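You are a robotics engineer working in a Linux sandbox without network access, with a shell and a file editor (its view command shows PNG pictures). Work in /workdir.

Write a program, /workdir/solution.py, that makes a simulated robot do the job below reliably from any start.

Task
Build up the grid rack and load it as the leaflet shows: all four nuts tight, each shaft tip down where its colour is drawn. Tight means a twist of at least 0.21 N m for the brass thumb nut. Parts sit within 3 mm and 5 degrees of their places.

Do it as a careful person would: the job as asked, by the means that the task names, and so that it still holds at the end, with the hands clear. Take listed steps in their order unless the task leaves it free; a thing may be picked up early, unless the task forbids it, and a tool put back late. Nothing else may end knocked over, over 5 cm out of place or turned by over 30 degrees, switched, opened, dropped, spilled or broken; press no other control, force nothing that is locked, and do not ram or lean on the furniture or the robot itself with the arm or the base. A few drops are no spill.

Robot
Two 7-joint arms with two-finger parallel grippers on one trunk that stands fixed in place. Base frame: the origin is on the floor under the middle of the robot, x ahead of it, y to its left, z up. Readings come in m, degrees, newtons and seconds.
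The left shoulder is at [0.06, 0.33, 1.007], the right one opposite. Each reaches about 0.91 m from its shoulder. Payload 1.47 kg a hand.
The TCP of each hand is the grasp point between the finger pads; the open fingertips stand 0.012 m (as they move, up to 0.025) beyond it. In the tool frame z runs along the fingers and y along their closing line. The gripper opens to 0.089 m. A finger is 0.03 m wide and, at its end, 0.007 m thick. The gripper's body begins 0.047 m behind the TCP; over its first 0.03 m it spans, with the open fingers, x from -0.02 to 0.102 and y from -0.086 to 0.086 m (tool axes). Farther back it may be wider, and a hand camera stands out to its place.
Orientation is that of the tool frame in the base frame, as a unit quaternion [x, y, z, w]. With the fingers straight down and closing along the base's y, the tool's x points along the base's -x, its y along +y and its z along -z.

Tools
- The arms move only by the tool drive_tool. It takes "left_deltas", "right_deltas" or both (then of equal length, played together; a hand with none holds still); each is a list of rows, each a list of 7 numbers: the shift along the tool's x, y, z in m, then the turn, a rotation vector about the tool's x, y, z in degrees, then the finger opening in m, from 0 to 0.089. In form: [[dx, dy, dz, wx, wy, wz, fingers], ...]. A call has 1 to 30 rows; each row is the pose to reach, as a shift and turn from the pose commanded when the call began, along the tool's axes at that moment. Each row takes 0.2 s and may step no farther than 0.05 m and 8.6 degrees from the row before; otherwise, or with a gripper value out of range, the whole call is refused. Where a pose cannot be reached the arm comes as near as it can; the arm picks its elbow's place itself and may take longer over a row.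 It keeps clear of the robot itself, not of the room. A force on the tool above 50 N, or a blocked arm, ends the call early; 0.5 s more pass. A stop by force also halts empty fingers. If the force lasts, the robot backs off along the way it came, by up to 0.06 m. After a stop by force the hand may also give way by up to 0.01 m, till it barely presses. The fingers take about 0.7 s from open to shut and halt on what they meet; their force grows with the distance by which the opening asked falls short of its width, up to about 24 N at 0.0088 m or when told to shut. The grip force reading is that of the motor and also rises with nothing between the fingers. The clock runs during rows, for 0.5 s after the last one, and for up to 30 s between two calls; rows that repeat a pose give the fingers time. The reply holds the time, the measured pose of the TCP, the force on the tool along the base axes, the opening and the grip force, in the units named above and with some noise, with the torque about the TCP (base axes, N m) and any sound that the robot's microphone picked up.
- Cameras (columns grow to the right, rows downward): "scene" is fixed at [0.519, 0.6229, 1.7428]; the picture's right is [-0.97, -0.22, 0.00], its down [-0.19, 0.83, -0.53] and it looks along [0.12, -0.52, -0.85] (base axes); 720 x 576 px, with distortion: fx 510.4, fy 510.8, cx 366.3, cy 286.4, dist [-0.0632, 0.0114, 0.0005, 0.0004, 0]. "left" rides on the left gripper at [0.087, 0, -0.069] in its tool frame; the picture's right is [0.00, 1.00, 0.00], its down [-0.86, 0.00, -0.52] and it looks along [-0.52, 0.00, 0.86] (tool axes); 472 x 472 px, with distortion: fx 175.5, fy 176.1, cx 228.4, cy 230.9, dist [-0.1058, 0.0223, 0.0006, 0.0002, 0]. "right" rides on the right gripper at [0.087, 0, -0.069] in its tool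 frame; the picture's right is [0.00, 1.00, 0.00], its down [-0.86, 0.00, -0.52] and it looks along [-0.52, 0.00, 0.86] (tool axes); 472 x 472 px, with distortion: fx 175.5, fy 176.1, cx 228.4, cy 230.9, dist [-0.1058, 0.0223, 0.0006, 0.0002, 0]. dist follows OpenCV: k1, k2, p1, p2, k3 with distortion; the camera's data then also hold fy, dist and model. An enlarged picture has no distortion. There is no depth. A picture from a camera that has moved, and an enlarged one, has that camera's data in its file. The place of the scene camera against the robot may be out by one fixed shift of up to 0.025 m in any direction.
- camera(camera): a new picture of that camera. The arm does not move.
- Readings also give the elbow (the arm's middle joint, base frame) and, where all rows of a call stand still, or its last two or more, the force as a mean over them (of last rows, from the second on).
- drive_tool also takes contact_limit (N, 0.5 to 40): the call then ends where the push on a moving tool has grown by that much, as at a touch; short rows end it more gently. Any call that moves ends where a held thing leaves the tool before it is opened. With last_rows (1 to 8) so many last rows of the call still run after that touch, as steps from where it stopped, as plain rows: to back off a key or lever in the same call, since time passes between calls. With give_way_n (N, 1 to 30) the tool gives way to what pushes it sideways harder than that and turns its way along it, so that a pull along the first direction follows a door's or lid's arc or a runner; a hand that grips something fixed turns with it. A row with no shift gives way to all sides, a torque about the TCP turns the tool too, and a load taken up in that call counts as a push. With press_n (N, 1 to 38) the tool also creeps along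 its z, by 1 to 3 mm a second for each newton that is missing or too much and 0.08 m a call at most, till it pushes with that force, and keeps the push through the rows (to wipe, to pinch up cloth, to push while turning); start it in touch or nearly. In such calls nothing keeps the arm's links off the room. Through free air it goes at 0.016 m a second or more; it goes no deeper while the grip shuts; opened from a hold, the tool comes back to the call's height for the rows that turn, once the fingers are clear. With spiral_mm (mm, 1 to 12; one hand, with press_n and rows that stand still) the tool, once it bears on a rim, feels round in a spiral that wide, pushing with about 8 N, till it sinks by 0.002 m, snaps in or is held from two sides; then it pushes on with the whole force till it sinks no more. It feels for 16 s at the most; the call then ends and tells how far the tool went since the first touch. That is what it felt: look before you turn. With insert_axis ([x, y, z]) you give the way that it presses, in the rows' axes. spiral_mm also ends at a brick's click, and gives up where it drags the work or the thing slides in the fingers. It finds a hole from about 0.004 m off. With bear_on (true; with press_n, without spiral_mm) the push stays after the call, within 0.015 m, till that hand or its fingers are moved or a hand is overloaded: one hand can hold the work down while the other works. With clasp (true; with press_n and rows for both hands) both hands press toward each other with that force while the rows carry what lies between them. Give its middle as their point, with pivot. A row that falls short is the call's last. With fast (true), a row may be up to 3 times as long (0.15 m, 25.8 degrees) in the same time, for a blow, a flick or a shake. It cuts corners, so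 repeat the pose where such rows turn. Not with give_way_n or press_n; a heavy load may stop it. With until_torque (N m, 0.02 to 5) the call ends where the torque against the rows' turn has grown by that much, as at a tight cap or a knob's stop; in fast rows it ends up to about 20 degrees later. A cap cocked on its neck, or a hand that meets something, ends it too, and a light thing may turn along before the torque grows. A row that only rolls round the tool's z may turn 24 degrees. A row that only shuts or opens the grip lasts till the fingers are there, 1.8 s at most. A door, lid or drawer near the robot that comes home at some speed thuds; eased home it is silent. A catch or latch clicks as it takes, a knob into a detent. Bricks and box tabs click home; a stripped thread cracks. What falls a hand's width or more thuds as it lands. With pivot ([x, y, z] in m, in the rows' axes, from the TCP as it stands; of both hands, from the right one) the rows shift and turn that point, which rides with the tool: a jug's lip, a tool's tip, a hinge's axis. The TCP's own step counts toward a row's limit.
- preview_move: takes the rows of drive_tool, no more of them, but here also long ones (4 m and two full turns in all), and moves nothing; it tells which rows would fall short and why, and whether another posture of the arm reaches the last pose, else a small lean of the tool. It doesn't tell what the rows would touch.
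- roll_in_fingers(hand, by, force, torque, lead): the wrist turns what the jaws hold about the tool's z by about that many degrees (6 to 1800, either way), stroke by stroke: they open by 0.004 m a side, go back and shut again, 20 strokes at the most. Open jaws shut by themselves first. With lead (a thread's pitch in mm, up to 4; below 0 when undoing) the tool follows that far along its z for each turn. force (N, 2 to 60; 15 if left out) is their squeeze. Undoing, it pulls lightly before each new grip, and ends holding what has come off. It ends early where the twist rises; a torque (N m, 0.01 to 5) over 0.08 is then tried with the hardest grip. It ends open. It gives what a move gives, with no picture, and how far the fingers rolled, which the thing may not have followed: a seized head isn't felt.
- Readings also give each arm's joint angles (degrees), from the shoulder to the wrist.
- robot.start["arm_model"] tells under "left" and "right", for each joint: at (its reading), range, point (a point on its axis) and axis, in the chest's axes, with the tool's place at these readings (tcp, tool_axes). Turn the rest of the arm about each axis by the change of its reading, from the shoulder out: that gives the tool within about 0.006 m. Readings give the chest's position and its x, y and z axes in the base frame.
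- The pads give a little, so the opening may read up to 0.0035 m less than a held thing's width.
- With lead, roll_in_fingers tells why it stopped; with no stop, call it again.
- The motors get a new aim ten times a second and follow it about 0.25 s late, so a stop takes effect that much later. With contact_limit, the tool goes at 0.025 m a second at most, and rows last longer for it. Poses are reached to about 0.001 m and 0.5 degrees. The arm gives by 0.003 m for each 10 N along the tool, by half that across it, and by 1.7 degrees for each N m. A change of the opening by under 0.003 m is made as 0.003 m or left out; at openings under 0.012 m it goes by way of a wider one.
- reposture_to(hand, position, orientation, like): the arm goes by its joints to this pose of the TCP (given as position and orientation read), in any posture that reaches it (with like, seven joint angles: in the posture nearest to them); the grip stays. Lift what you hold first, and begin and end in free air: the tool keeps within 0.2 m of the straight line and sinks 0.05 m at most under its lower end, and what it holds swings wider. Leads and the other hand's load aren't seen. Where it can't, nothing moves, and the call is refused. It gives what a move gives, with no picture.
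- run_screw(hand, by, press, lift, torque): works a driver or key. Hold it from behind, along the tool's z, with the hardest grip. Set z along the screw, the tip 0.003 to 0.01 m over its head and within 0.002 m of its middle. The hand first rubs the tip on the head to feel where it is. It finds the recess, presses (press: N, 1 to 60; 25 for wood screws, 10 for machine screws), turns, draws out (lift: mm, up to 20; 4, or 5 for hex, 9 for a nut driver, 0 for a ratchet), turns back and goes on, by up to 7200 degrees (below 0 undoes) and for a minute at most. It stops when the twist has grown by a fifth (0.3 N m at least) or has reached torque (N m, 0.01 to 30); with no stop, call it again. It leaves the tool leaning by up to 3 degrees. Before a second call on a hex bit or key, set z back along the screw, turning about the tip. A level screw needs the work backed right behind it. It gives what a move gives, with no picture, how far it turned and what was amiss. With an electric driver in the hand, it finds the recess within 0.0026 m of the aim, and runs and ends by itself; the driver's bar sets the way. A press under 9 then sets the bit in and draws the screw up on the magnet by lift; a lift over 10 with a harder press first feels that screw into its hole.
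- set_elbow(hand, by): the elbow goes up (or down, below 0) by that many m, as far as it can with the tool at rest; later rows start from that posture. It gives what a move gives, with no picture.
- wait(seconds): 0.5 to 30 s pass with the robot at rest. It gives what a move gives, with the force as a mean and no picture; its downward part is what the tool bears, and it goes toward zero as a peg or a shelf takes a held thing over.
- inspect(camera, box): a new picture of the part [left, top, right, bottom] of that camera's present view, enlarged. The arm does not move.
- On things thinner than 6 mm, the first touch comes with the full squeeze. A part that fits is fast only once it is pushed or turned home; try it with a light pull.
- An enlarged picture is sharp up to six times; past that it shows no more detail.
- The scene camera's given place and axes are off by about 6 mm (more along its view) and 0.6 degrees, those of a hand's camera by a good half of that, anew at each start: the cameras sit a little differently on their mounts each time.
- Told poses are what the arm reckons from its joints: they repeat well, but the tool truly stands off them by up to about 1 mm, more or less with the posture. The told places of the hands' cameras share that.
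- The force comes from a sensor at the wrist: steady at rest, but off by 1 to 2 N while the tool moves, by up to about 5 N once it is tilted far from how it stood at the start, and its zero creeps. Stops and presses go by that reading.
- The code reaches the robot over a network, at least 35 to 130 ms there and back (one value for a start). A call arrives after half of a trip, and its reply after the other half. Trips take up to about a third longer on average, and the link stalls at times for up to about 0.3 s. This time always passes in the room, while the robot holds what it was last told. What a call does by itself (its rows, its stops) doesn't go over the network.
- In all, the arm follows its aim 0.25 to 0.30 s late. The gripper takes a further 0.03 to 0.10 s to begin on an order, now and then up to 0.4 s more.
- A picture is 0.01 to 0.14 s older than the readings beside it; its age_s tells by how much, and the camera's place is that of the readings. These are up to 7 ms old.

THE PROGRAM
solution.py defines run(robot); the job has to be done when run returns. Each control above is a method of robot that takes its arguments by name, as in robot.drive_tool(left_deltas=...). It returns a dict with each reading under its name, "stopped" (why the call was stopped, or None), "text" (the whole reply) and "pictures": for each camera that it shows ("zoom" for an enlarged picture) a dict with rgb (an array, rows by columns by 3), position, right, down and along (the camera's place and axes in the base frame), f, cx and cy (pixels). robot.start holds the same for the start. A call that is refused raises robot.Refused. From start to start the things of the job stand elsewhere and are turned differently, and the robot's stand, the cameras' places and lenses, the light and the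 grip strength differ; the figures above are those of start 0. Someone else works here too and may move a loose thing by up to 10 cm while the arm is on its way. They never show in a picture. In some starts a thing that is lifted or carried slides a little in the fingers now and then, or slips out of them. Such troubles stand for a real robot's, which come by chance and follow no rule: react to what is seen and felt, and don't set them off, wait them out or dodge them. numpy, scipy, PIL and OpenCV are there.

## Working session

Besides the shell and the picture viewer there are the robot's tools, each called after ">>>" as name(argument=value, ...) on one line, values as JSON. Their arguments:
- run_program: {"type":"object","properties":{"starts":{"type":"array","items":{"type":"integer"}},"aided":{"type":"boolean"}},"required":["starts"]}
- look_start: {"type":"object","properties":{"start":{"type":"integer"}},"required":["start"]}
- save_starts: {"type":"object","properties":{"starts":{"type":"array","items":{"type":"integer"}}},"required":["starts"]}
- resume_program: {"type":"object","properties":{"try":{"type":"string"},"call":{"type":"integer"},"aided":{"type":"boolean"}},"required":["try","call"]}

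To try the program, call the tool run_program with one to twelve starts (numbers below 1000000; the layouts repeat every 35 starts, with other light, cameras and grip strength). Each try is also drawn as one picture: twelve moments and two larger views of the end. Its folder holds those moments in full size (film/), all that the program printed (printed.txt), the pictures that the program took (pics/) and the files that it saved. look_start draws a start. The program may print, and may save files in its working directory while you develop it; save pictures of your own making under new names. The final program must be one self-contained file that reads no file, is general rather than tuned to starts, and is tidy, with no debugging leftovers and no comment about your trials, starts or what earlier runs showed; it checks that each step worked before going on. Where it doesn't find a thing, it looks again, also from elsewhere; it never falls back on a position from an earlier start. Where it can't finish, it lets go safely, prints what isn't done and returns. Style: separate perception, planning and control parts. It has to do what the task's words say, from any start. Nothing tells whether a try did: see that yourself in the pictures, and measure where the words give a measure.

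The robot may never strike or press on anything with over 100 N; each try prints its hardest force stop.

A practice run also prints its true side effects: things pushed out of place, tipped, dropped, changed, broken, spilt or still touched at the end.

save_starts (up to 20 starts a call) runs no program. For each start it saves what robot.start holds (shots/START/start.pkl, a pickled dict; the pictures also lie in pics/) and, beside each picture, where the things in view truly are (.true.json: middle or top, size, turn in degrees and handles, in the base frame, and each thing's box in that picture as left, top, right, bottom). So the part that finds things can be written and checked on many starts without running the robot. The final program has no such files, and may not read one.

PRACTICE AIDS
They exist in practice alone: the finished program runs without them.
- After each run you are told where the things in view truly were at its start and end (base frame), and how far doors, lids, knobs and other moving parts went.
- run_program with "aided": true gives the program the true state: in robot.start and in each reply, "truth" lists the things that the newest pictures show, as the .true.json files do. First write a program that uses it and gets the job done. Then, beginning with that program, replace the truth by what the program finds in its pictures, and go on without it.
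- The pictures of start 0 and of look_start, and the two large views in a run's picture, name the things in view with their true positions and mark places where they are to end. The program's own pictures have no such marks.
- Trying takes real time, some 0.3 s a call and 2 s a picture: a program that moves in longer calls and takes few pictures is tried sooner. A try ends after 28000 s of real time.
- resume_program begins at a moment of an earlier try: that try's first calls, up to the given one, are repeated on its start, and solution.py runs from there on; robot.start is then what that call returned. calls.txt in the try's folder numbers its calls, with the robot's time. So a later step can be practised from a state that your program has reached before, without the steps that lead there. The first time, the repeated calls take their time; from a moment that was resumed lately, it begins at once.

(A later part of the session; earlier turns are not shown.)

```bash
cd /workdir; cat src/b_see.py
```

```text
# ---------------------------------------------------------------------------
# Perception
# ---------------------------------------------------------------------------
# Hue, its spread, the least and the most saturation, and the least brightness.
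COLOURS = {"red": (355, 16, 0.5, 1, 0.13), "blue": (222, 20, 0.45, 1, 0.13), "orange": (23, 10, 0.55, 1, 0.13),
           "brass": (48, 13, 0.33, 1, 0.13), "steel": (0, 180, 0, 0.17, 0.3)}


def colour_mask(rgb, name):
    hue, spread, least, most, brightness = COLOURS[name]
    h, s, v = cv2.split(cv2.cvtColor(np.nan_to_num(rgb).astype(np.float32) / 255, cv2.COLOR_RGB2HSV))
    return (np.abs(wrapped(h - hue)) <= spread) & (s >= least) & (s <= most) & (v > brightness)


class View:
    """A picture with its camera's corrected place, and the spheres that block its sight."""

    def __init__(self, picture, mount, blockers):
        self.rgb = picture["rgb"].astype(np.float32)
        axes = np.array([picture["right"], picture["down"], picture["along"]], float).T
        self.told = Pose(np.array(picture["position"], float), Rotation.from_matrix(axes).as_matrix())
        self.focal = np.array([picture["f"], picture.get("fy", picture["f"])], float)
        self.centre = np.array([picture["cx"], picture["cy"]], float) - 0.5
        self.lens = np.array(picture.get("dist", np.zeros(5)), float)
        self.size = np.array(self.rgb.shape[1::-1])
        self.blockers = blockers
        self.pose = nudged(self.told, mount)

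    def project(self, points):
        local = (points - self.pose.p) @ self.pose.R
        depth = np.maximum(local[..., 2], 1e-3)
        x, y = local[..., 0] / depth, local[..., 1] / depth
        k1, k2, p1, p2, k3 = self.lens
        r2 = np.minimum(x * x + y * y, 6.0)
        radial = 1 + r2 * (k1 + r2 * (k2 + r2 * k3))
        return np.stack([x * radial + 2 * p1 * x * y + p2 * (r2 + 2 * x * x),
                         y * radial + 2 * p2 * x * y + p1 * (r2 + 2 * y * y)], -1) * self.focal + self.centre

    def rays(self, pixels):
        flat = cv2.undistortPoints(((pixels - self.centre) / self.focal)[:, None], np.eye(3), self.lens)[:, 0]
        return np.column_stack([flat, np.ones(len(flat))]) @ self.pose.R.T

    def at_height(self, pixels, height):
        """Where the pixels' lines of sight meet level planes."""
        rays = self.rays(pixels)
        return self.pose.p + rays * ((height - self.pose.p[2]) / np.minimum(rays[:, 2], -1e-3))[:, None]

    def scale(self, points):
        """Pixels to the metre at these points."""
        return self.focal[0] / np.maximum((points - self.pose.p) @ self.pose.R[:, 2], 1e-3)

    def shows(self, points):
        pixels = self.project(points)
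        inside = ((pixels > 2) & (pixels < self.size - 3)).all(-1)
        sight, centres = points - self.pose.p, self.blockers[:, :3] - self.pose.p
        share = np.clip(sight @ centres.T / (sight ** 2).sum(1, keepdims=True), 0, 1)
        miss = np.linalg.norm(share[:, :, None] * sight[:, None] - centres, axis=2)
        return inside & (miss > self.blockers[:, 3]).all(1)

    def sample(self, pixels):
        pixels = pixels.astype(np.float32)
        return cv2.remap(self.rgb, pixels[..., 0], pixels[..., 1], cv2.INTER_LINEAR, borderValue=(np.nan,) * 3)

    def only(self, colour):
        """The same view with nothing in it but one colour."""
        view = copy.copy(self)
        view.rgb = cv2.GaussianBlur(np.dstack([colour_mask(self.rgb, colour)] * 3) * np.float32(255), (0, 0), 0.8)
        return view

    def colours(self, points):
        return self.sample(self.project(points)[None])

    def share_of(self, colour, points):
        """Which part of the points that the view shows has this colour."""
        shown = self.shows(points)
        return colour_mask(self.colours(points), colour)[0][shown].sum() / max(1, shown.sum())

    def from_above(self, centre, half, step):
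        """The level plane round centre, redrawn with x down the rows, and each cell's point."""
        x, y = (np.arange(-round(h / step), round(h / step) + 1) * step for h in half)
        points = centre + np.stack(np.meshgrid(x, y, [0.0], indexing="ij"), -1)[:, :, 0]
        return self.sample(self.project(points)), points


# An outline is an array of rows: a point of an edge, and the direction across that edge.
def ring(radius, centre=(0.0, 0.0), z=0.0, count=36):
    turn = np.arange(count) * 2 * np.pi / count
    across = np.column_stack([np.cos(turn), np.sin(turn), np.zeros(count)])
    return np.hstack([across * radius + [*centre, z], across])


def rectangle(half, centre=(0.0, 0.0), count=6):
    rows = []
    for sign, share in itertools.product((-1, 1), np.linspace(-0.8, 0.8, count)):
        rows.append([centre[0] + sign * half[0], centre[1] + share * half[1], 0, sign, 0, 0])
        rows.append([centre[0] + share * half[0], centre[1] + sign * half[1], 0, 0, sign, 0])
    return np.array(rows)


def hole(outline):
    return outline * [1, 1, 1, -1, -1, -1]


def sharp(outline):
    """An outline without the edges whose wall faces the camera and so shows a second edge."""
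    def seen(view, pose):
        toward = (view.pose.p - pose.p) @ pose.R - outline[:, :3]
        return outline[(toward * outline[:, 3:6]).sum(1) < 0.08 * toward[:, 2]]
    return seen


RACK_OUTLINE = np.vstack([rectangle(PLATE_HALF, count=20)]
                         + [hole(rectangle([SQUARE_HALF] * 2, cell)) for cell in CELLS])
PLATE_OUTLINE = np.vstack([rectangle(PLATE_HALF, count=24)] + [hole(ring(CELL_RADIUS, cell)) for cell in CELLS]
                          + [hole(ring(CORNER_HOLE_RADIUS, corner, count=16)) for corner in CORNERS])
STUD_OUTLINE = ring(STUD_TOP_RADIUS)
BORE_OUTLINE = ring(SPACER_BORE_RADIUS)
SPACER_OUTLINE = np.vstack([ring(SPACER_RADIUS - 0.0003), ring(SPACER_MOUTH_RADIUS)])
NUT_OUTLINE = np.vstack([ring(NUT_RADIUS - 0.0002), ring(NUT_BORE_RADIUS, count=24)])
CAP_OUTLINE = ring(HEAD_RADIUS, count=60)
NEST_POINTS = rectangle(np.array(NEST_HALF) - 0.004, count=12)[:, :3] - UP * NEST_DEPTH


def placed(pose, points):
    return pose.p + points[:, :3] @ pose.R.T


def edge_field(image):
    """Each cell's edge direction with its angle doubled; strong edges have length one."""
    dx, dy = (np.nan_to_num(cv2.Sobel(image, cv2.CV_32F, *order)) / 8 for order in ((0, 1), (1, 0)))
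    xx, yy, xy = (cv2.GaussianBlur(part.sum(2), (0, 0), 0.7) for part in (dx * dx, dy * dy, dx * dy))
    return np.dstack([xx - yy, 2 * xy]) / (xx + yy + 40)[..., None]


def matches(view, outline, centre, half, step, rises=(0.0,), yaws=(0.0,), least=0.3):
    """Upright poses near centre at which the view shows the outline, as (score, pose), best first."""
    reach = int(np.linalg.norm(outline[:, :2], axis=1).max() / step) + 2
    templates = []
    for yaw in yaws:
        cells = np.round(placed(upright([0, 0, 0], yaw), outline)[:, :2] / step).astype(int) + reach
        doubled = 2 * (np.arctan2(outline[:, 4], outline[:, 3]) + np.radians(yaw))
        template = np.zeros((2 * reach + 1, 2 * reach + 1, 2), np.float32)
        np.add.at(template, tuple(cells.T), np.column_stack([np.cos(doubled), np.sin(doubled)]) / len(outline))
        templates.append(template)
    found = []
    for rise in rises:
        image, points = view.from_above(centre + UP * rise, np.array(half) + reach * step, step)
        field = edge_field(image)
        scores = np.array([cv2.matchTemplate(field, template, cv2.TM_CCORR) for template in templates])
        best = scores.max(0)
        peaks = (best > least) & (best == cv2.dilate(best, np.ones((reach, reach), np.uint8)))
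        found += [(best[i, j], upright(points[i + reach, j + reach], yaws[scores[:, i, j].argmax()]))
                  for i, j in zip(*np.nonzero(peaks))]
    return sorted(found, key=lambda match: -match[0])


Edges = namedtuple("Edges", "view points pixels normals sought")


def find_edges(view, outline, pose, reach):
    """The strongest edge within reach across each point of the outline that the view shows."""
    outline = outline[view.shows(placed(pose, outline))]
    if not len(outline):
        return Edges(view, outline[:, :3], np.zeros((0, 2)), np.zeros((0, 2)), 0)
    points = placed(pose, outline)
    pixels = view.project(points)
    lengthwise = outline[:, 6:9] if outline.shape[1] > 6 else np.cross(UP, outline[:, 3:6])
    tangents = view.project(points + lengthwise @ pose.R.T * 1e-4) - pixels
    normals = tangents[:, ::-1] * [1, -1] / (np.linalg.norm(tangents, axis=1, keepdims=True) + 1e-9)
    span = max(3.0, reach * np.median(view.scale(points)))
    offsets = np.linspace(-span, span, 2 * int(span * 1.5) + 1)
    profiles = view.sample(pixels[:, None] + normals[:, None] * offsets[:, None])
    slopes = cv2.GaussianBlur(profiles[:, 2:] - profiles[:, :-2], (7, 1), 1.2) / (offsets[2] - offsets[0])
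    strength = np.nan_to_num(np.linalg.norm(slopes, axis=2))
    peak = (np.sqrt(strength) * (1 - 0.4 * (offsets[1:-1] / span) ** 2)).argmax(1)
    top = strength[np.arange(len(peak)), peak]
    weight = np.maximum(0, strength - 0.6 * top[:, None]) * (np.abs(np.arange(len(offsets) - 2) - peak[:, None]) < 5)
    shift = weight @ offsets[1:-1] / (weight.sum(1) + 1e-9)
    good = (top > 3.0) & (peak > 0) & (peak < len(offsets) - 3)
    return Edges(view, outline[good, :3], (pixels + normals * shift[:, None])[good], normals[good], len(outline))


def edge_misses(edges, pose):
    """How far, in metres, the outline at this pose lies from the edges."""
    points = placed(pose, edges.points)
    return ((edges.view.project(points) - edges.pixels) * edges.normals).sum(1) / edges.view.scale(points)


def agreement(found, pose):
    """Which part of the points sought lies on an edge."""
    hits = sum((np.abs(edge_misses(edges, pose)) < 0.0003 + 0.7 / edges.view.scale(pose.p)).sum() for edges in found)
    return hits / max(20, sum(edges.sought for edges in found))


def fit(views, outline, guess, freedom, reach):
    """The pose at which the outline best lies on the views' edges, and how well it does.

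    freedom holds how far each of the six coordinates may be off the guess (metres and
    degrees in the thing's own axes). The outline may be a function of view and pose."""
    freedom = np.array([*freedom[:3], *np.radians(freedom[3:])])
    free = np.eye(6)[freedom > 0] * freedom
    change = np.zeros(len(free))
    for span in np.geomspace(reach, 0.0008, 5):
        pose = nudged(guess, change @ free)
        found = [find_edges(view, outline(view, pose) if callable(outline) else outline, pose, span) for view in views]

        def misses(trial):
            moved = nudged(guess, trial @ free)
            return np.concatenate([edge_misses(edges, moved) * 4 / span for edges in found] + [0.3 * trial])

        change = least_squares(misses, change, bounds=(-1, 1), loss="cauchy", xtol=1e-4, ftol=1e-4).x
    pose = nudged(guess, change @ free)
    return pose, agreement(found, pose)


def find_rack(view, centre, half, rise, yaws):
    """The rack's frame: the plate with square holes that has the orange base round it."""
    for _, pose in matches(view, RACK_OUTLINE, centre, half, 0.003, np.arange(-rise, rise + 0.001, 0.02), yaws)[:12]:
        if view.share_of("orange", placed(pose, NEST_POINTS)) > 0.2:
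            pose, quality = fit([view], RACK_OUTLINE, pose, (0.02, 0.02, 0.04, 0, 0, 5), 0.006)
            if quality > 0.5:
                return pose
    return None


def calibrate(views, rack):
    """One camera's mounting error and the rack's frame from views all round the rack."""
    change = np.zeros(10)
    spread = np.array([0.004] * 3 + [0.008] * 3 + [0.05] * 3 + [0.1])

    def apply(trial):
        for view in views:
            view.pose = nudged(view.told, trial[:6] * spread[:6])
        return nudged(rack, np.insert(trial[6:] * spread[6:], 3, [0, 0]))

    for span in (0.012, 0.008, 0.005, 0.003, 0.002, 0.0015):
        pose = apply(change)
        found = [find_edges(view, RACK_OUTLINE, pose, span) for view in views]

        def misses(trial):
            moved = apply(trial)
            return np.concatenate([edge_misses(edges, moved) * 4 / span for edges in found] + [0.5 * trial])

        change = least_squares(misses, change, loss="cauchy", xtol=1e-5, ftol=1e-5).x
    pose = apply(change)
    return change[:6] * spread[:6], pose, agreement(found, pose)


def blobs(mask, least):
    """The pixels, as columns and rows, of each patch of a mask."""
    count, labels, stats, _ = cv2.connectedComponentsWithStats(mask.astype(np.uint8))
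    return [np.argwhere(labels == k)[:, ::-1].astype(float) for k in range(1, count) if stats[k, 4] >= least]


def find_map(view):
    """The leaflet's view from above: the colours of its discs and their pixels, in the order of CELLS."""
    discs = [(colour, patch.mean(0), len(patch))
             for colour in SHAFT_COLOURS for patch in blobs(colour_mask(view.rgb, colour), 5)]
    cells = np.array(CELLS)
    ends = np.array([(x, y * 0.15) for x in (-0.05, 0, 0.05) for y in (-1, 1)])
    gaps = (cells[:, None] + cells[None]).reshape(-1, 2) / 2
    gaps = gaps[np.linalg.norm(gaps[:, None] - cells, axis=2).min(1) > 0.03]
    for _, middle, area in discs:
        group = sorted((disc for disc in discs if 0.5 < disc[2] / area < 2), key=lambda disc: np.linalg.norm(disc[1] - middle))[:6]
        if len(group) < 6:
            continue
        sights = view.rays(np.array([disc[1] for disc in group]))
        leftward = unit(np.cross(UP, sights.mean(0)))
        flat = (sights / np.linalg.norm(sights, axis=1, keepdims=True)) @ np.array([np.cross(unit(sights.mean(0)), leftward), leftward]).T
        flat -= flat.mean(0)
        lengthwise = np.linalg.svd(flat)[2][0]
        lengthwise *= np.sign(lengthwise[1])
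        order = np.argsort(-flat @ [lengthwise[1], -lengthwise[0]]).reshape(2, 3)
        order = np.take_along_axis(order, np.argsort(-(flat @ lengthwise)[order], axis=1), 1).ravel()
        pixels = np.array([group[k][1] for k in order])
        warp = cv2.findHomography(cells, pixels)[0]
        if warp is None:
            continue
        at_cells, at_ends, at_gaps = (cv2.perspectiveTransform(spots[None], warp) for spots in (cells, ends, gaps))
        if (np.abs(at_cells - pixels).max() < 0.2 * np.sqrt(area) + 0.3
                and colour_mask(view.sample(at_ends), "orange").mean() > 0.6
                and not any(colour_mask(view.sample(at_gaps), colour).any() for colour in SHAFT_COLOURS)):
            return [group[k][0] for k in order], pixels
    return None


def leaflet_frame(view, pixels, table):
    """The middle of the leaflet's board, with x up its slope and y to the left, from the map's discs."""
    rises = np.array(CELLS)[:, 0] * MAP_SCALE * np.sin(np.radians(LEAFLET_SLANT))
    discs = view.at_height(pixels, table + MAP_HEIGHT + rises)
    yaw = heading(np.array(CELLS)[:, 1] @ (discs - discs.mean(0))) - 90
    chart = Pose(discs.mean(0), rotation(UP, yaw) @ rotation([0, 1, 0], -LEAFLET_SLANT))
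    return Pose(at(chart, *LEAFLET_MIDDLE_FROM_MAP), chart.R)


def apart(poses, distance):
    """The poses without those that lie near an earlier one."""
    kept = []
    for pose in poses:
        if all(np.linalg.norm((pose.p - other.p)[:2]) > distance for other in kept):
            kept.append(pose)
    return kept


def locate(view, outline, guess, within, rise=0.0):
    """A level, round face that lies within a distance of the guess, or None; rise is its play in height."""
    step = max(np.linalg.norm(outline[:, :2], axis=1).max() / 20, 1 / view.scale(guess))
    rises = np.linspace(-rise, rise, 2 * int(rise / 0.004) + 1) if rise > 0.004 else [0.0]
    found = matches(view, outline, guess, (within, within), step, rises, least=0.4)
    if not found:
        return None
    return fit([view], outline, found[0][1], (within, within, rise, 0, 0, 0), max(2 * step, 0.001))[0].p


def find_plate(view, centre, half, heights):
    """The frame of the grid plate's top face."""
    found = matches(view, PLATE_OUTLINE, centre * [1, 1, 0], half, 0.003, heights, np.arange(-90, 90, 3))
    for _, pose in found[:4]:
        pose, quality = fit([view], sharp(PLATE_OUTLINE), pose, (0.01, 0.01, 0.01, 0, 0, 5), 0.006)
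        if quality > 0.35:
            return pose
    return None


def find_spacers(view, centre, half):
    """The top faces of the spacers that stand near centre, with their tops at its height."""
    tops = []
    for _, pose in matches(view, SPACER_OUTLINE, centre, half, 0.001, least=0.6)[:12]:
        pose, _ = fit([view], SPACER_OUTLINE, pose, (0.005, 0.005, 0, 0, 0, 0), 0.002)
        face, bore = (np.median(view.colours(placed(pose, ring(radius)))[0], axis=0) for radius in (0.0083, 0.0035))
        if face.min() > 0.7 * face.max() and face.min() > 1.5 * bore.max():
            tops.append(pose)
    return apart(tops, SPACER_RADIUS)


def fit_nut(view, guess, freedom=(0.01, 0.01, 0, 0, 0, 0)):
    """The top face of the nut near the guess, or None."""
    pose, quality = fit([view], NUT_OUTLINE, guess, freedom, 0.005)
    return pose if quality > 0.5 and view.share_of("brass", placed(pose, ring(0.0095))) > 0.6 else None


def find_nuts(view, floor):
    """The top faces of the nuts that lie flat at the height floor."""
    tops = []
    for patch in blobs(colour_mask(view.rgb, "brass"), 12):
        spots = view.at_height(patch, floor + NUT_HEIGHT)
        if 0.015 < np.ptp(spots, axis=0).max() < 0.09:
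            found = matches(view, NUT_OUTLINE, spots.mean(0), np.ptp(spots, axis=0)[:2] / 2, 0.001)
            tops += [fit_nut(view, pose) for _, pose in found[:3]]
    return apart([top for top in tops if top is not None], NUT_RADIUS)


Shaft = namedtuple("Shaft", "colour pose")


def shaft_side(view, pose):
    """The unit vectors square to a shaft's axis that point to the camera and aside, in its frame."""
    toward = unit((view.pose.p - pose.p) @ pose.R * [1, 1, 0] + [1e-9, 0, 0])
    return toward, np.cross(UP, toward)


def head_outline(view, pose):
    """The borders of a shaft's cap and band, as the view sees them from the side."""
    toward, aside = shaft_side(view, pose)
    radius = SHAFT_BAND[2]
    near = min(0.9, radius / ((view.pose.p - pose.p) @ pose.R @ toward))
    rows = []
    for depth, sign in itertools.product((0.003, 0.005, *np.linspace(*SHAFT_BAND[:2], 7)[1:-1]), (-1, 1)):
        out = sign * aside * np.sqrt(1 - near ** 2) + toward * near
        rows.append([*(out * radius - UP * depth), *out, *UP])
    for depth, turn in itertools.product((SHAFT_CAP[1], *SHAFT_BAND[:2]), np.linspace(-1, 1, 15)):
        out = toward * np.cos(turn) + aside * np.sin(turn)
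        rows.append([*(out * radius - UP * depth), *UP, *np.cross(UP, out)])
    return np.array(rows)


def shaft_likeness(view, pose, colour):
    """How well the colours in the view suit a shaft of this colour at this pose, up to one."""
    toward, aside = shaft_side(view, pose)

    def colours(top, bottom, radius):
        points = [(toward * np.cos(turn) + aside * np.sin(turn)) * radius - UP * depth
                  for turn in (-0.9, -0.45, 0, 0.45, 0.9) for depth in np.linspace(top, bottom, 7)[1:-1]]
        return view.colours(placed(pose, np.array(points)))

    band, cap, waist, body = (colour_mask(colours(*part), colour).mean()
                              for part in (SHAFT_BAND, SHAFT_CAP, SHAFT_WAIST, SHAFT_BODY))
    steel = np.mean([colour_mask(colours(*part), "steel").mean() for part in (SHAFT_BODY, SHAFT_TIP)])
    return 0.4 * band + 0.3 * cap + 0.3 * steel - waist - body


def lying(point, yaw):
    """A frame whose z axis is level with this heading."""
    return Pose(point, rotation(UP, yaw) @ rotation([0, 1, 0], 90))


def find_shafts(view, height):
    """Colour and frame of the shafts that lie with their axes near this height."""
    found = []
    for colour in SHAFT_COLOURS:
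        for patch in blobs(colour_mask(view.rgb, colour), 20):
            spots = view.at_height(patch, height + 0.7 * HEAD_RADIUS)
            if not 0.03 < np.ptp(spots, axis=0).max() < 0.075:
                continue
            band = np.append(spots.mean(0)[:2], height)
            across = heading(np.linalg.svd(spots - spots.mean(0), full_matrices=False)[2][0])
            guesses = [lying(band + level(across + turn) * np.mean(SHAFT_BAND[:2]), across + turn)
                       for side in (-90, 90) for turn in np.arange(-30, 31, 10) + side]
            guess = max(guesses, key=lambda pose: shaft_likeness(view, pose, colour))
            if shaft_likeness(view, guess, colour) > 0.3:
                pose, quality = fit([view.only(colour)], head_outline, guess, (0, 0.01, 0.01, 15, 0, 0), 0.004)
                likeness = shaft_likeness(view, pose, colour)
                if quality > 0.3 and likeness > 0.6:
                    found.append((likeness + quality / 2, Shaft(colour, pose)))
    shafts = []
    for _, shaft in sorted(found, key=lambda pair: -pair[0]):
        if all(np.linalg.norm(at(shaft.pose, 0, 0, -0.02) - at(other.pose, 0, 0, -0.02)) > 0.03 for other in shafts):
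            shafts.append(shaft)
    return shafts
```

```bash
cd /workdir; cat src/c_plan.py
```

```text
# ---------------------------------------------------------------------------
# Planning
# ---------------------------------------------------------------------------
def tool_axes(yaw, tilt):
    """The tool with its camera on top and its closing line level, leaning from
    straight down by tilt so that it points toward the heading yaw."""
    return rotation(UP, yaw) @ rotation([0, 1, 0], -tilt) @ np.diag([1.0, -1.0, -1.0])


def tool_at(point, yaw, tilt, in_tool=(0.0, 0.0, 0.0)):
    """The tool pose that brings a point of the tool frame to the given point."""
    axes = tool_axes(yaw, tilt)
    return Pose(np.asarray(point, float) - axes @ np.asarray(in_tool, float), axes)


def fingertip(opening):
    """How far the fingertips stand beyond the TCP; they swing on links."""
    return np.sqrt(0.055 ** 2 - (opening / 2 - 0.009) ** 2) - 0.030


def low_corner(opening):
    """The lowest corner of the pads of a leaning tool, in the tool frame."""
    return np.array([-FINGER_HALF_WIDTH, 0.0, fingertip(opening)])


def finger_spheres(opening):
    tip, half = fingertip(opening), opening / 2
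    return np.array([(x, side * (half + 0.0035), tip - back, 0.004) for side in (-1, 1)
                     for x in (-0.0115, 0.0, 0.0115) for back in (0.0035, 0.013, 0.024, 0.035)])


def hand_spheres(opening):
    """The hand without its pads as rows of x, y, z and radius in the tool frame."""
    tip, half = fingertip(opening), opening / 2
    spheres = [(0.090, 0, -0.073, 0.022), (0.060, 0, -0.095, 0.012), (0, 0, -0.067, 0.021),
               (-0.046, 0, -0.094, 0.022), (-0.046, 0, -0.115, 0.022),
               (0, 0, -0.165, 0.042), (0, 0, -0.205, 0.044), (0, 0, -0.245, 0.046)]
    for side in (-1, 1):
        spheres += [(0, side * (half + 0.011), tip - 0.047, 0.013),
                    (0, side * (half + 0.023), tip - 0.061, 0.014),
                    (0, side * (half + 0.061) / 2, (tip - 0.152) / 2, 0.014),
                    (0, side * 0.031, -0.067, 0.021), (0, side * 0.022, -0.095, 0.032),
                    (0, side * 0.012, -0.130, 0.040)]
    return np.array(spheres, float)


Box = namedtuple("Box", "frame half")
Grip = namedtuple("Grip", "side pose approach space merit")
Drag = namedtuple("Drag", "side pose shift merit")


def post(foot, radius, height):
    return Box(upright(foot + UP * height / 2, 0.0), np.array([radius, radius, height / 2]))


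def slab(frame, half, bottom, top):
    return Box(Pose(at(frame, 0, 0, (bottom + top) / 2), frame.R),
               np.array([half[0], half[1], (top - bottom) / 2]))


def clearance(centres, radii, boxes):
    """The least gap between spheres (the last axis but one) and the boxes."""
    gap = np.full(centres.shape[:-1], np.inf)
    for box in boxes:
        out = np.abs((centres - box.frame.p) @ box.frame.R) - box.half
        distance = np.linalg.norm(np.maximum(out, 0), axis=-1) + np.minimum(out.max(-1), 0)
        gap = np.minimum(gap, distance)
    return (gap - radii).min(-1)


def stacked(poses):
    return Pose(np.array([pose.p for pose in poses]), np.array([pose.R for pose in poses]))


def gaps(many, spheres, boxes):
    """The clearance of spheres that ride on the tool, for each of many stacked poses."""
    return clearance(many.p[:, None] + spheres[:, :3] @ many.R.transpose(0, 2, 1), spheres[:, 3], boxes)


def tool_clearance(poses, spheres, boxes):
    return gaps(stacked(poses), spheres, boxes).min()


class ArmModel:
    """Kinematics of one arm; every method works on many postures at once."""

    def __init__(self, start, side):
        self.side, model = side, start["arm_model"][side]
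        chest, axes = np.array(start["chest position"]), np.array(start["chest axes"])
        self.zero = np.array(model["at"])
        self.low, self.high = np.array(model["range"]).T
        self.points = chest + np.array(model["point"]) @ axes
        self.axes = np.array([unit(axis) for axis in model["axis"]]) @ axes
        self.tcp = chest + np.array(model["tcp"]) @ axes
        self.tool = Rotation.from_matrix((np.array(model["tool_axes"]) @ axes).T).as_matrix()
        self.cross = np.array([np.cross(np.eye(3), axis) for axis in self.axes])
        self.shoulder = self.points[0]
        self.stretch = (np.linalg.norm(self.points[3] - self.shoulder)
                        + np.linalg.norm(self.points[4] - self.points[3]))
        wrist = self.tool.T @ (self.tcp - self.points[4])
        self.wrist_back, self.wrist_aside = wrist[2], np.hypot(wrist[0], wrist[1])

    def bearing(self, point):
        return heading(point - self.shoulder)

    def spare_reach(self, pose):
        """How much farther the arm could stretch with the tool at this pose."""
        forward = pose.R[..., 2]
        back = pose.p - forward * self.wrist_back - self.shoulder
        ahead = (back * forward).sum(-1)
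        aside = np.linalg.norm(np.cross(back, forward), axis=-1)
        return self.stretch - np.hypot(ahead, aside - self.wrist_aside)

    def forward(self, joints):
        """TCP, tool axes, and a point and an axis for each joint."""
        change = np.radians(joints - self.zero)[:, :, None, None]
        turns = np.eye(3) + np.sin(change) * self.cross + (1 - np.cos(change)) * (self.cross @ self.cross)
        turn, shift = np.tile(np.eye(3), (len(joints), 1, 1)), np.zeros((len(joints), 3))
        points, axes = [], []
        for k in range(7):
            points.append(turn @ self.points[k] + shift)
            axes.append(turn @ self.axes[k])
            turn = turn @ turns[:, k]
            shift = points[-1] - turn @ self.points[k]
        return turn @ self.tcp + shift, turn @ self.tool, np.stack(points, 1), np.stack(axes, 1)

    def solve(self, pose, joints, rounds):
        """Least joint motion toward a pose, as the arm itself moves; also gives the miss."""
        for k in range(rounds + 1):
            tcp, tool, points, axes = self.forward(joints)
            turn = Rotation.from_matrix(pose.R @ tool.transpose(0, 2, 1)).as_rotvec()
            error = np.hstack([pose.p - tcp, 0.2 * turn])
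            miss = np.linalg.norm(error, axis=1)
            if k == rounds or miss.max() < 2e-4:
                break
            jacobian = np.concatenate([np.cross(axes, tcp[:, None] - points), 0.2 * axes], 2)
            normal = jacobian.transpose(0, 2, 1) @ jacobian
            normal += (2e-5 + 0.1 * miss ** 2)[:, None, None] * np.eye(6)
            step = np.degrees(jacobian @ np.linalg.solve(normal, error[:, :, None]))[:, :, 0]
            step /= np.maximum(1, np.abs(step).max(1, keepdims=True) / 15)
            joints = np.clip(joints + step, self.low + 3, self.high - 3)
        return joints, miss

    def postures(self, pose):
        """Many postures, with the elbow roughly on top, that reach a pose."""
        swing = self.zero[0] + self.axes[0, 2] * wrapped(
            self.bearing(pose.p) - heading(np.cross(self.axes[1], UP)))
        middle = np.array([wrapped(swing), 20, 0, 100, 0, 10, 0])
        spread = np.array([50, 40, 60, 40, 110, 70, 110])
        seeds = middle + spread * np.random.default_rng(0).uniform(-1, 1, (64, 7))
        joints, miss = self.solve(pose, np.vstack([middle, seeds]), 40)
        return joints[miss < 5e-4]

    def follow(self, joints, poses):
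        """The postures along a way (poses by postures by 7) and the worst miss of each."""
        track, worst = [joints], np.zeros(len(joints))
        for pose in poses:
            joints, miss = self.solve(pose, joints, 4)
            track.append(joints)
            worst = np.maximum(worst, miss)
        return np.array(track), worst

    def link_spheres(self, joints):
        """Centres and radii of spheres along the upper arm, the forearm and the wrist."""
        tcp, tool, points, _ = self.forward(joints)
        elbow, wrist = points[:, 3], points[:, 4]
        centres = [elbow + (wrist - elbow) * t for t in (0, 0.25, 0.5, 0.75, 1)]
        centres += [(elbow + self.shoulder) / 2, (wrist + tcp - tool[:, :, 2] * self.wrist_back) / 2]
        return np.stack(centres, 1), np.array([0.07, 0.06, 0.055, 0.052, 0.052, 0.07, 0.05])

    def all_spheres(self, joints, hand):
        """The links' spheres together with spheres that ride on the tool."""
        tcp, tool, _, _ = self.forward(joints)
        centres, radii = self.link_spheres(joints)
        riding = tcp[:, None] + hand[:, :3] @ tool.transpose(0, 2, 1)
        return np.concatenate([centres, riding], 1), np.concatenate([radii, hand[:, 3]])

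    def strain(self, joints, poses, boxes):
        """How ill each posture suits the way through the poses; infinite if not at all."""
        way = along(poses, 0.025, 6.0)
        track, miss = self.follow(joints, way)
        margin = np.minimum(track - self.low, self.high - track)
        cost = (np.maximum(0, 45 - margin.min(0)) ** 2).sum(1) / 400
        cost += np.maximum(0, 45 - track[:, :, 3].min(0)) ** 2 / 200
        cost += ((np.abs(track[:, :, [2, 4]]).max(0) / [50, 70]) ** 2).sum(1)
        if way:
            steps = np.linalg.norm(np.diff(track, axis=0), axis=2)
            cost += steps.mean(0) / 10 + steps.max(0) ** 2 / 400
        centres, radii = self.link_spheres(track.reshape(-1, 7))
        gap = clearance(centres, radii, boxes).reshape(track.shape[:2]).min(0)
        elbow = centres[:, 0].reshape(*track.shape[:2], 3) - self.shoulder
        wrist = centres[:, 4].reshape(*track.shape[:2], 3) - self.shoulder
        aside = np.cross(UP, wrist)
        swing = np.abs((elbow * aside).sum(2)) / np.linalg.norm(aside, axis=2)
        cost += (swing.max(0) / 0.12) ** 2 + np.maximum(0, 0.05 - gap) ** 2 / 0.0003
        cost += np.maximum(0, 0.03 - elbow[:, :, 2].min(0)) * 30
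        return np.where((miss < 0.0015) & (gap > 0.005), cost, np.inf)

    def best_posture(self, poses, boxes, now):
        """The posture in which to begin the way through the poses, and its strain."""
        joints = self.postures(poses[0])
        if not len(joints):
            return None, np.inf
        cost = self.strain(joints, poses, boxes)
        best = np.argmin(cost + np.abs(joints - now).max(1) / 150)
        return joints[best], cost[best]


class Bench:
    """Where the things are, as boxes that the arms keep clear of."""

    def __init__(self, rack):
        self.rack = rack
        self.things = {}

    @property
    def table(self):
        return self.rack.p[2] - TABLE_DEPTH

    def stud(self, corner, height=STUD_HEIGHT):
        return at(self.rack, *corner, height)

    def boxes(self, without=()):
        """The obstacles, but for the named ones."""
        things = {"table": [slab(self.rack, (1.0, 1.0), -0.2, -TABLE_DEPTH)],
                  "rack": [slab(self.rack, PLATE_HALF, -TABLE_DEPTH, 0), slab(self.rack, (0.075, 0.148), -TABLE_DEPTH, -0.01)],
                  "studs": [post(self.stud(corner, 0), STUD_RADIUS, STUD_HEIGHT) for corner in CORNERS],
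                  **self.things}
        return [box for name, boxes in things.items() if name not in without for box in boxes]


def viewpoint(target, yaw, tilt, distance, slant=0.0):
    """The tool pose whose camera sees the target from this far, slanting from straight down."""
    sight = rotation(level(yaw - 90), slant) @ -UP
    return tool_at(target - sight * distance, yaw, tilt, CAMERA_IN_TOOL)


def lifted(model, pose, height):
    """A pose raised to a height, and drawn toward the shoulder where the arm is too short."""
    pose = shifted(pose, UP * max(0.0, height - pose.p[2]))
    for _ in range(20):
        if model.spare_reach(pose) < 0.012:
            pose = shifted(pose, -0.01 * level(model.bearing(pose.p)))
    return pose


def clear_route(model, start, goal, spheres, boxes, table):
    """The lowest way from start to goal that keeps the hand and its load clear."""
    need = min(0.015, tool_clearance([start, goal], spheres, boxes) - 0.002)
    route = [start, goal]
    for height in table + np.arange(0.15, 0.45, 0.04):
        if tool_clearance(along(route, 0.01, 3.0), spheres, boxes) >= need:
            break
        route = [start, lifted(model, start, height), lifted(model, goal, height), goal]
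    return route


def room(model, many, opening, bench):
    """How freely the hand stands at each of many poses; its pads may come close to the table."""
    fingers = gaps(many, finger_spheres(opening), bench.boxes(["table"]))
    body = gaps(many, hand_spheres(opening), bench.boxes())
    return np.minimum(np.minimum(fingers, body), model.spare_reach(many) - 0.002)


def withdrawn(pose, distance, rise):
    """A pose, or many, drawn back along the fingers and raised."""
    return Pose(pose.p - pose.R[..., 2] * distance + UP * rise, pose.R)


def among(many, index):
    return Pose(many.p[index], many.R[index])


NUT_OPENING = 0.037
NUT_PAD_HEIGHT = 0.003
LEAST_SPACE = 0.0025
GRIP_ANGLES = np.array(list(itertools.product(range(-90, 91, 10), range(10, 66, 5))), float)
GRIP_AXES = np.array([tool_axes(swing, tilt) for swing, tilt in GRIP_ANGLES])
DRAG_AXES = np.concatenate([GRIP_AXES @ rotation(UP, roll) for roll in range(-90, 91, 15)])


def nut_pads(tilt):
    """The point of the tool frame that stands on a nut's axis, level with the pads' lowest corner."""
    inward = FINGER_HALF_WIDTH * np.clip(1 - np.asarray(tilt) / 35, 0.1, 1)
    slope = np.radians(tilt)
    return low_corner(2 * NUT_RADIUS) + (inward * np.array([np.cos(slope), 0 * slope, np.sin(slope)])).T


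def nut_grips(model, nut, bench):
    """Ways for one arm to take the nut whose top is at this point, best first."""
    axes = rotation(UP, model.bearing(nut)) @ GRIP_AXES
    swing, tilt = GRIP_ANGLES.T
    poses = Pose(nut + UP * (NUT_PAD_HEIGHT - NUT_HEIGHT) - (axes @ nut_pads(tilt)[:, :, None])[:, :, 0], axes)
    comfort = -np.abs(swing) / 25 - np.abs(tilt - 45) / 12
    chosen = np.argsort(-np.minimum(room(model, poses, NUT_OPENING, bench), 0.012) * 1000 - comfort)[:20]
    poses, comfort = among(poses, chosen), comfort[chosen]
    grips = []
    for back, rise in ((0.0, 0.05), (0.04, 0.025)):
        space = np.min([room(model, withdrawn(poses, back * share, rise * share), NUT_OPENING, bench)
                        for share in (0, 0.3, 0.6, 1)], axis=0)
        merit = np.minimum(space, 0.012) * 1000 + comfort - back * 10 - 20 * (space < LEAST_SPACE)
        grips += [Grip(model.side, among(poses, k), withdrawn(among(poses, k), back, rise), space[k], merit[k])
                  for k in range(len(space))]
    return sorted(grips, key=lambda grip: -grip.merit)


def nut_space(models, nut, bench):
    """How much room the roomiest grip on a nut leaves."""
    return max(grip.space for model in models for grip in nut_grips(model, nut, bench))


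def nut_is_free(points, bench, gap):
    """Whether a nut on the table keeps this gap to all things with its top at each of the points."""
    centres = (points - UP * NUT_HEIGHT / 2)[:, None]
    return clearance(centres, np.array([NUT_RADIUS]), bench.boxes(["table"])) > gap


def nut_drags(models, nut, bench):
    """Ways to hook a corner of the shut fingers into a nut's bore and drag it to more room, best first."""
    corners = np.array([(x * FINGER_HALF_WIDTH, y * FINGER_THICKNESS, fingertip(0.0)) for x in (-1, 1) for y in (-1, 1)])
    shifts = [level(yaw) * length for yaw in range(0, 360, 20) for length in (0.02, 0.04, 0.07, 0.11)]
    shifts = [shift for shift in shifts if nut_is_free(nut + np.outer(np.linspace(0.4, 1, 7), shift), bench, 0.003).all()]
    before, drags = nut_space(models, nut, bench), []
    for model in models:
        axes = rotation(UP, model.bearing(nut)) @ DRAG_AXES
        spots = corners @ axes.transpose(0, 2, 1)
        poses = Pose(nut - spots[np.arange(len(spots)), spots[:, :, 2].argmin(1)], axes)
        space = np.min([room(model, shifted(poses, UP * rise), 0.0, bench) for rise in (-0.001, 0.03)], axis=0)
        poses = among(poses, [k for k in np.argsort(-space)[:60] if space[k] > LEAST_SPACE])
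        for shift in shifts if len(poses.p) else []:
            way = [shift * share - UP * 0.001 for share in np.linspace(0, 1, 7)] + [UP * 0.03, shift + UP * 0.03]
            space = np.min([room(model, shifted(poses, step), 0.0, bench) for step in way], axis=0)
            after = nut_space(models, nut + shift, bench) if space.max() > LEAST_SPACE else before
            if after > before + 0.002:
                merit = min(space.max(), 0.007) + min(after, 0.01) - 0.02 * np.linalg.norm(shift)
                drags.append(Drag(model.side, among(poses, space.argmax()), shift, merit))
    return sorted(drags, key=lambda drag: -drag.merit)


def turning_axes(model, stud, bench):
    """Heading, tilt and half stroke with which an arm best turns the nut on a stud."""
    foot = stud + UP * (DECK_HEIGHT + NUT_PAD_HEIGHT - STUD_HEIGHT)
    for half, tilt in ((65, 0), (55, 10), (50, 20), (45, 30), (35, 30), (35, 40), (30, 48)):
        yaw = model.bearing(stud)
        stroke = [tool_at(foot, yaw + swing, tilt, nut_pads(tilt)) for swing in np.linspace(-half, half, 7)]
        way = [shifted(stroke[3], UP * 0.03), *stroke]
        if (model.spare_reach(stacked(way)).min() > 0.015
                and tool_clearance(way, hand_spheres(NUT_OPENING), bench.boxes()) > 0.005
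                and model.best_posture(way, bench.boxes(), model.zero)[1] < 25):
            return yaw, tilt, half
    return None


PLATE_OPENING = 0.0756
PLATE_WIDTH = 0.050


def plate_hold(lean, depth):
    """The tool's pose in the plate's frame, with one finger this deep in each of the middle holes."""
    axes = rotation([0, 1, 0], -lean) @ tool_axes(-90, 15 - lean / 2)
    tips = np.array([(x * FINGER_HALF_WIDTH, y * (PLATE_WIDTH / 2 + FINGER_THICKNESS), fingertip(PLATE_WIDTH))
                     for x in (-1, 1) for y in (-1, 1)])
    return Pose(axes[:, 2] * (-depth - (tips @ axes[2]).min()) / axes[2, 2], axes)


def plate_lean(model, rack, depth):
    """How far the tool has to lean forward, and the plate with it, to get over the studs."""
    for total in range(0, 25):
        pitch = np.clip(total - 6, 0, 4)
        plate = Pose(at(rack, 0, 0, STUD_HEIGHT + 0.008 + pitch * 0.0013), rack.R @ rotation([0, 1, 0], -pitch))
        if model.spare_reach(compose(plate, plate_hold(total - pitch, depth))) > 0.008:
            break
    return total - pitch, pitch


def rod(top, radius, length):
    """Spheres along a round part that runs down from the top of a frame."""
    depths = np.linspace(min(radius, length / 2), length - min(radius, length / 2), int(length / radius) + 1)
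    return np.array([[*at(top, 0, 0, -depth), radius] for depth in depths])


def sheet(frame):
    """Spheres all over the grid plate."""
    return np.array([[*at(frame, x * PLATE_HALF[0], y * PLATE_HALF[1]), 0.012]
                     for x in np.linspace(-0.9, 0.9, 9) for y in np.linspace(-0.93, 0.93, 13)])


def standing(tool, held, point):
    """The tool pose, turned least from this one, that stands a held part upright with its top at a point."""
    turn = Rotation.align_vectors([UP], [tool.R @ held.R[:, 2]])[0].as_matrix()
    return Pose(point - turn @ tool.R @ held.p, turn @ tool.R)


def search_pattern(yaw, step, rings, reach):
    """Level shifts by which to feel for a hole: rings round the aim, then along the heading yaw."""
    shifts = [np.zeros(3)]
    for k in range(1, rings + 1):
        shifts += [level(yaw + 60 * j / k) * step * k for j in sorted(range(6 * k), key=lambda j: abs(wrapped(60 * j / k, 180)))]
    return shifts + [level(yaw) * far * sign for far in np.arange(step * (rings + 1), reach, step) for sign in (1, -1)]
```

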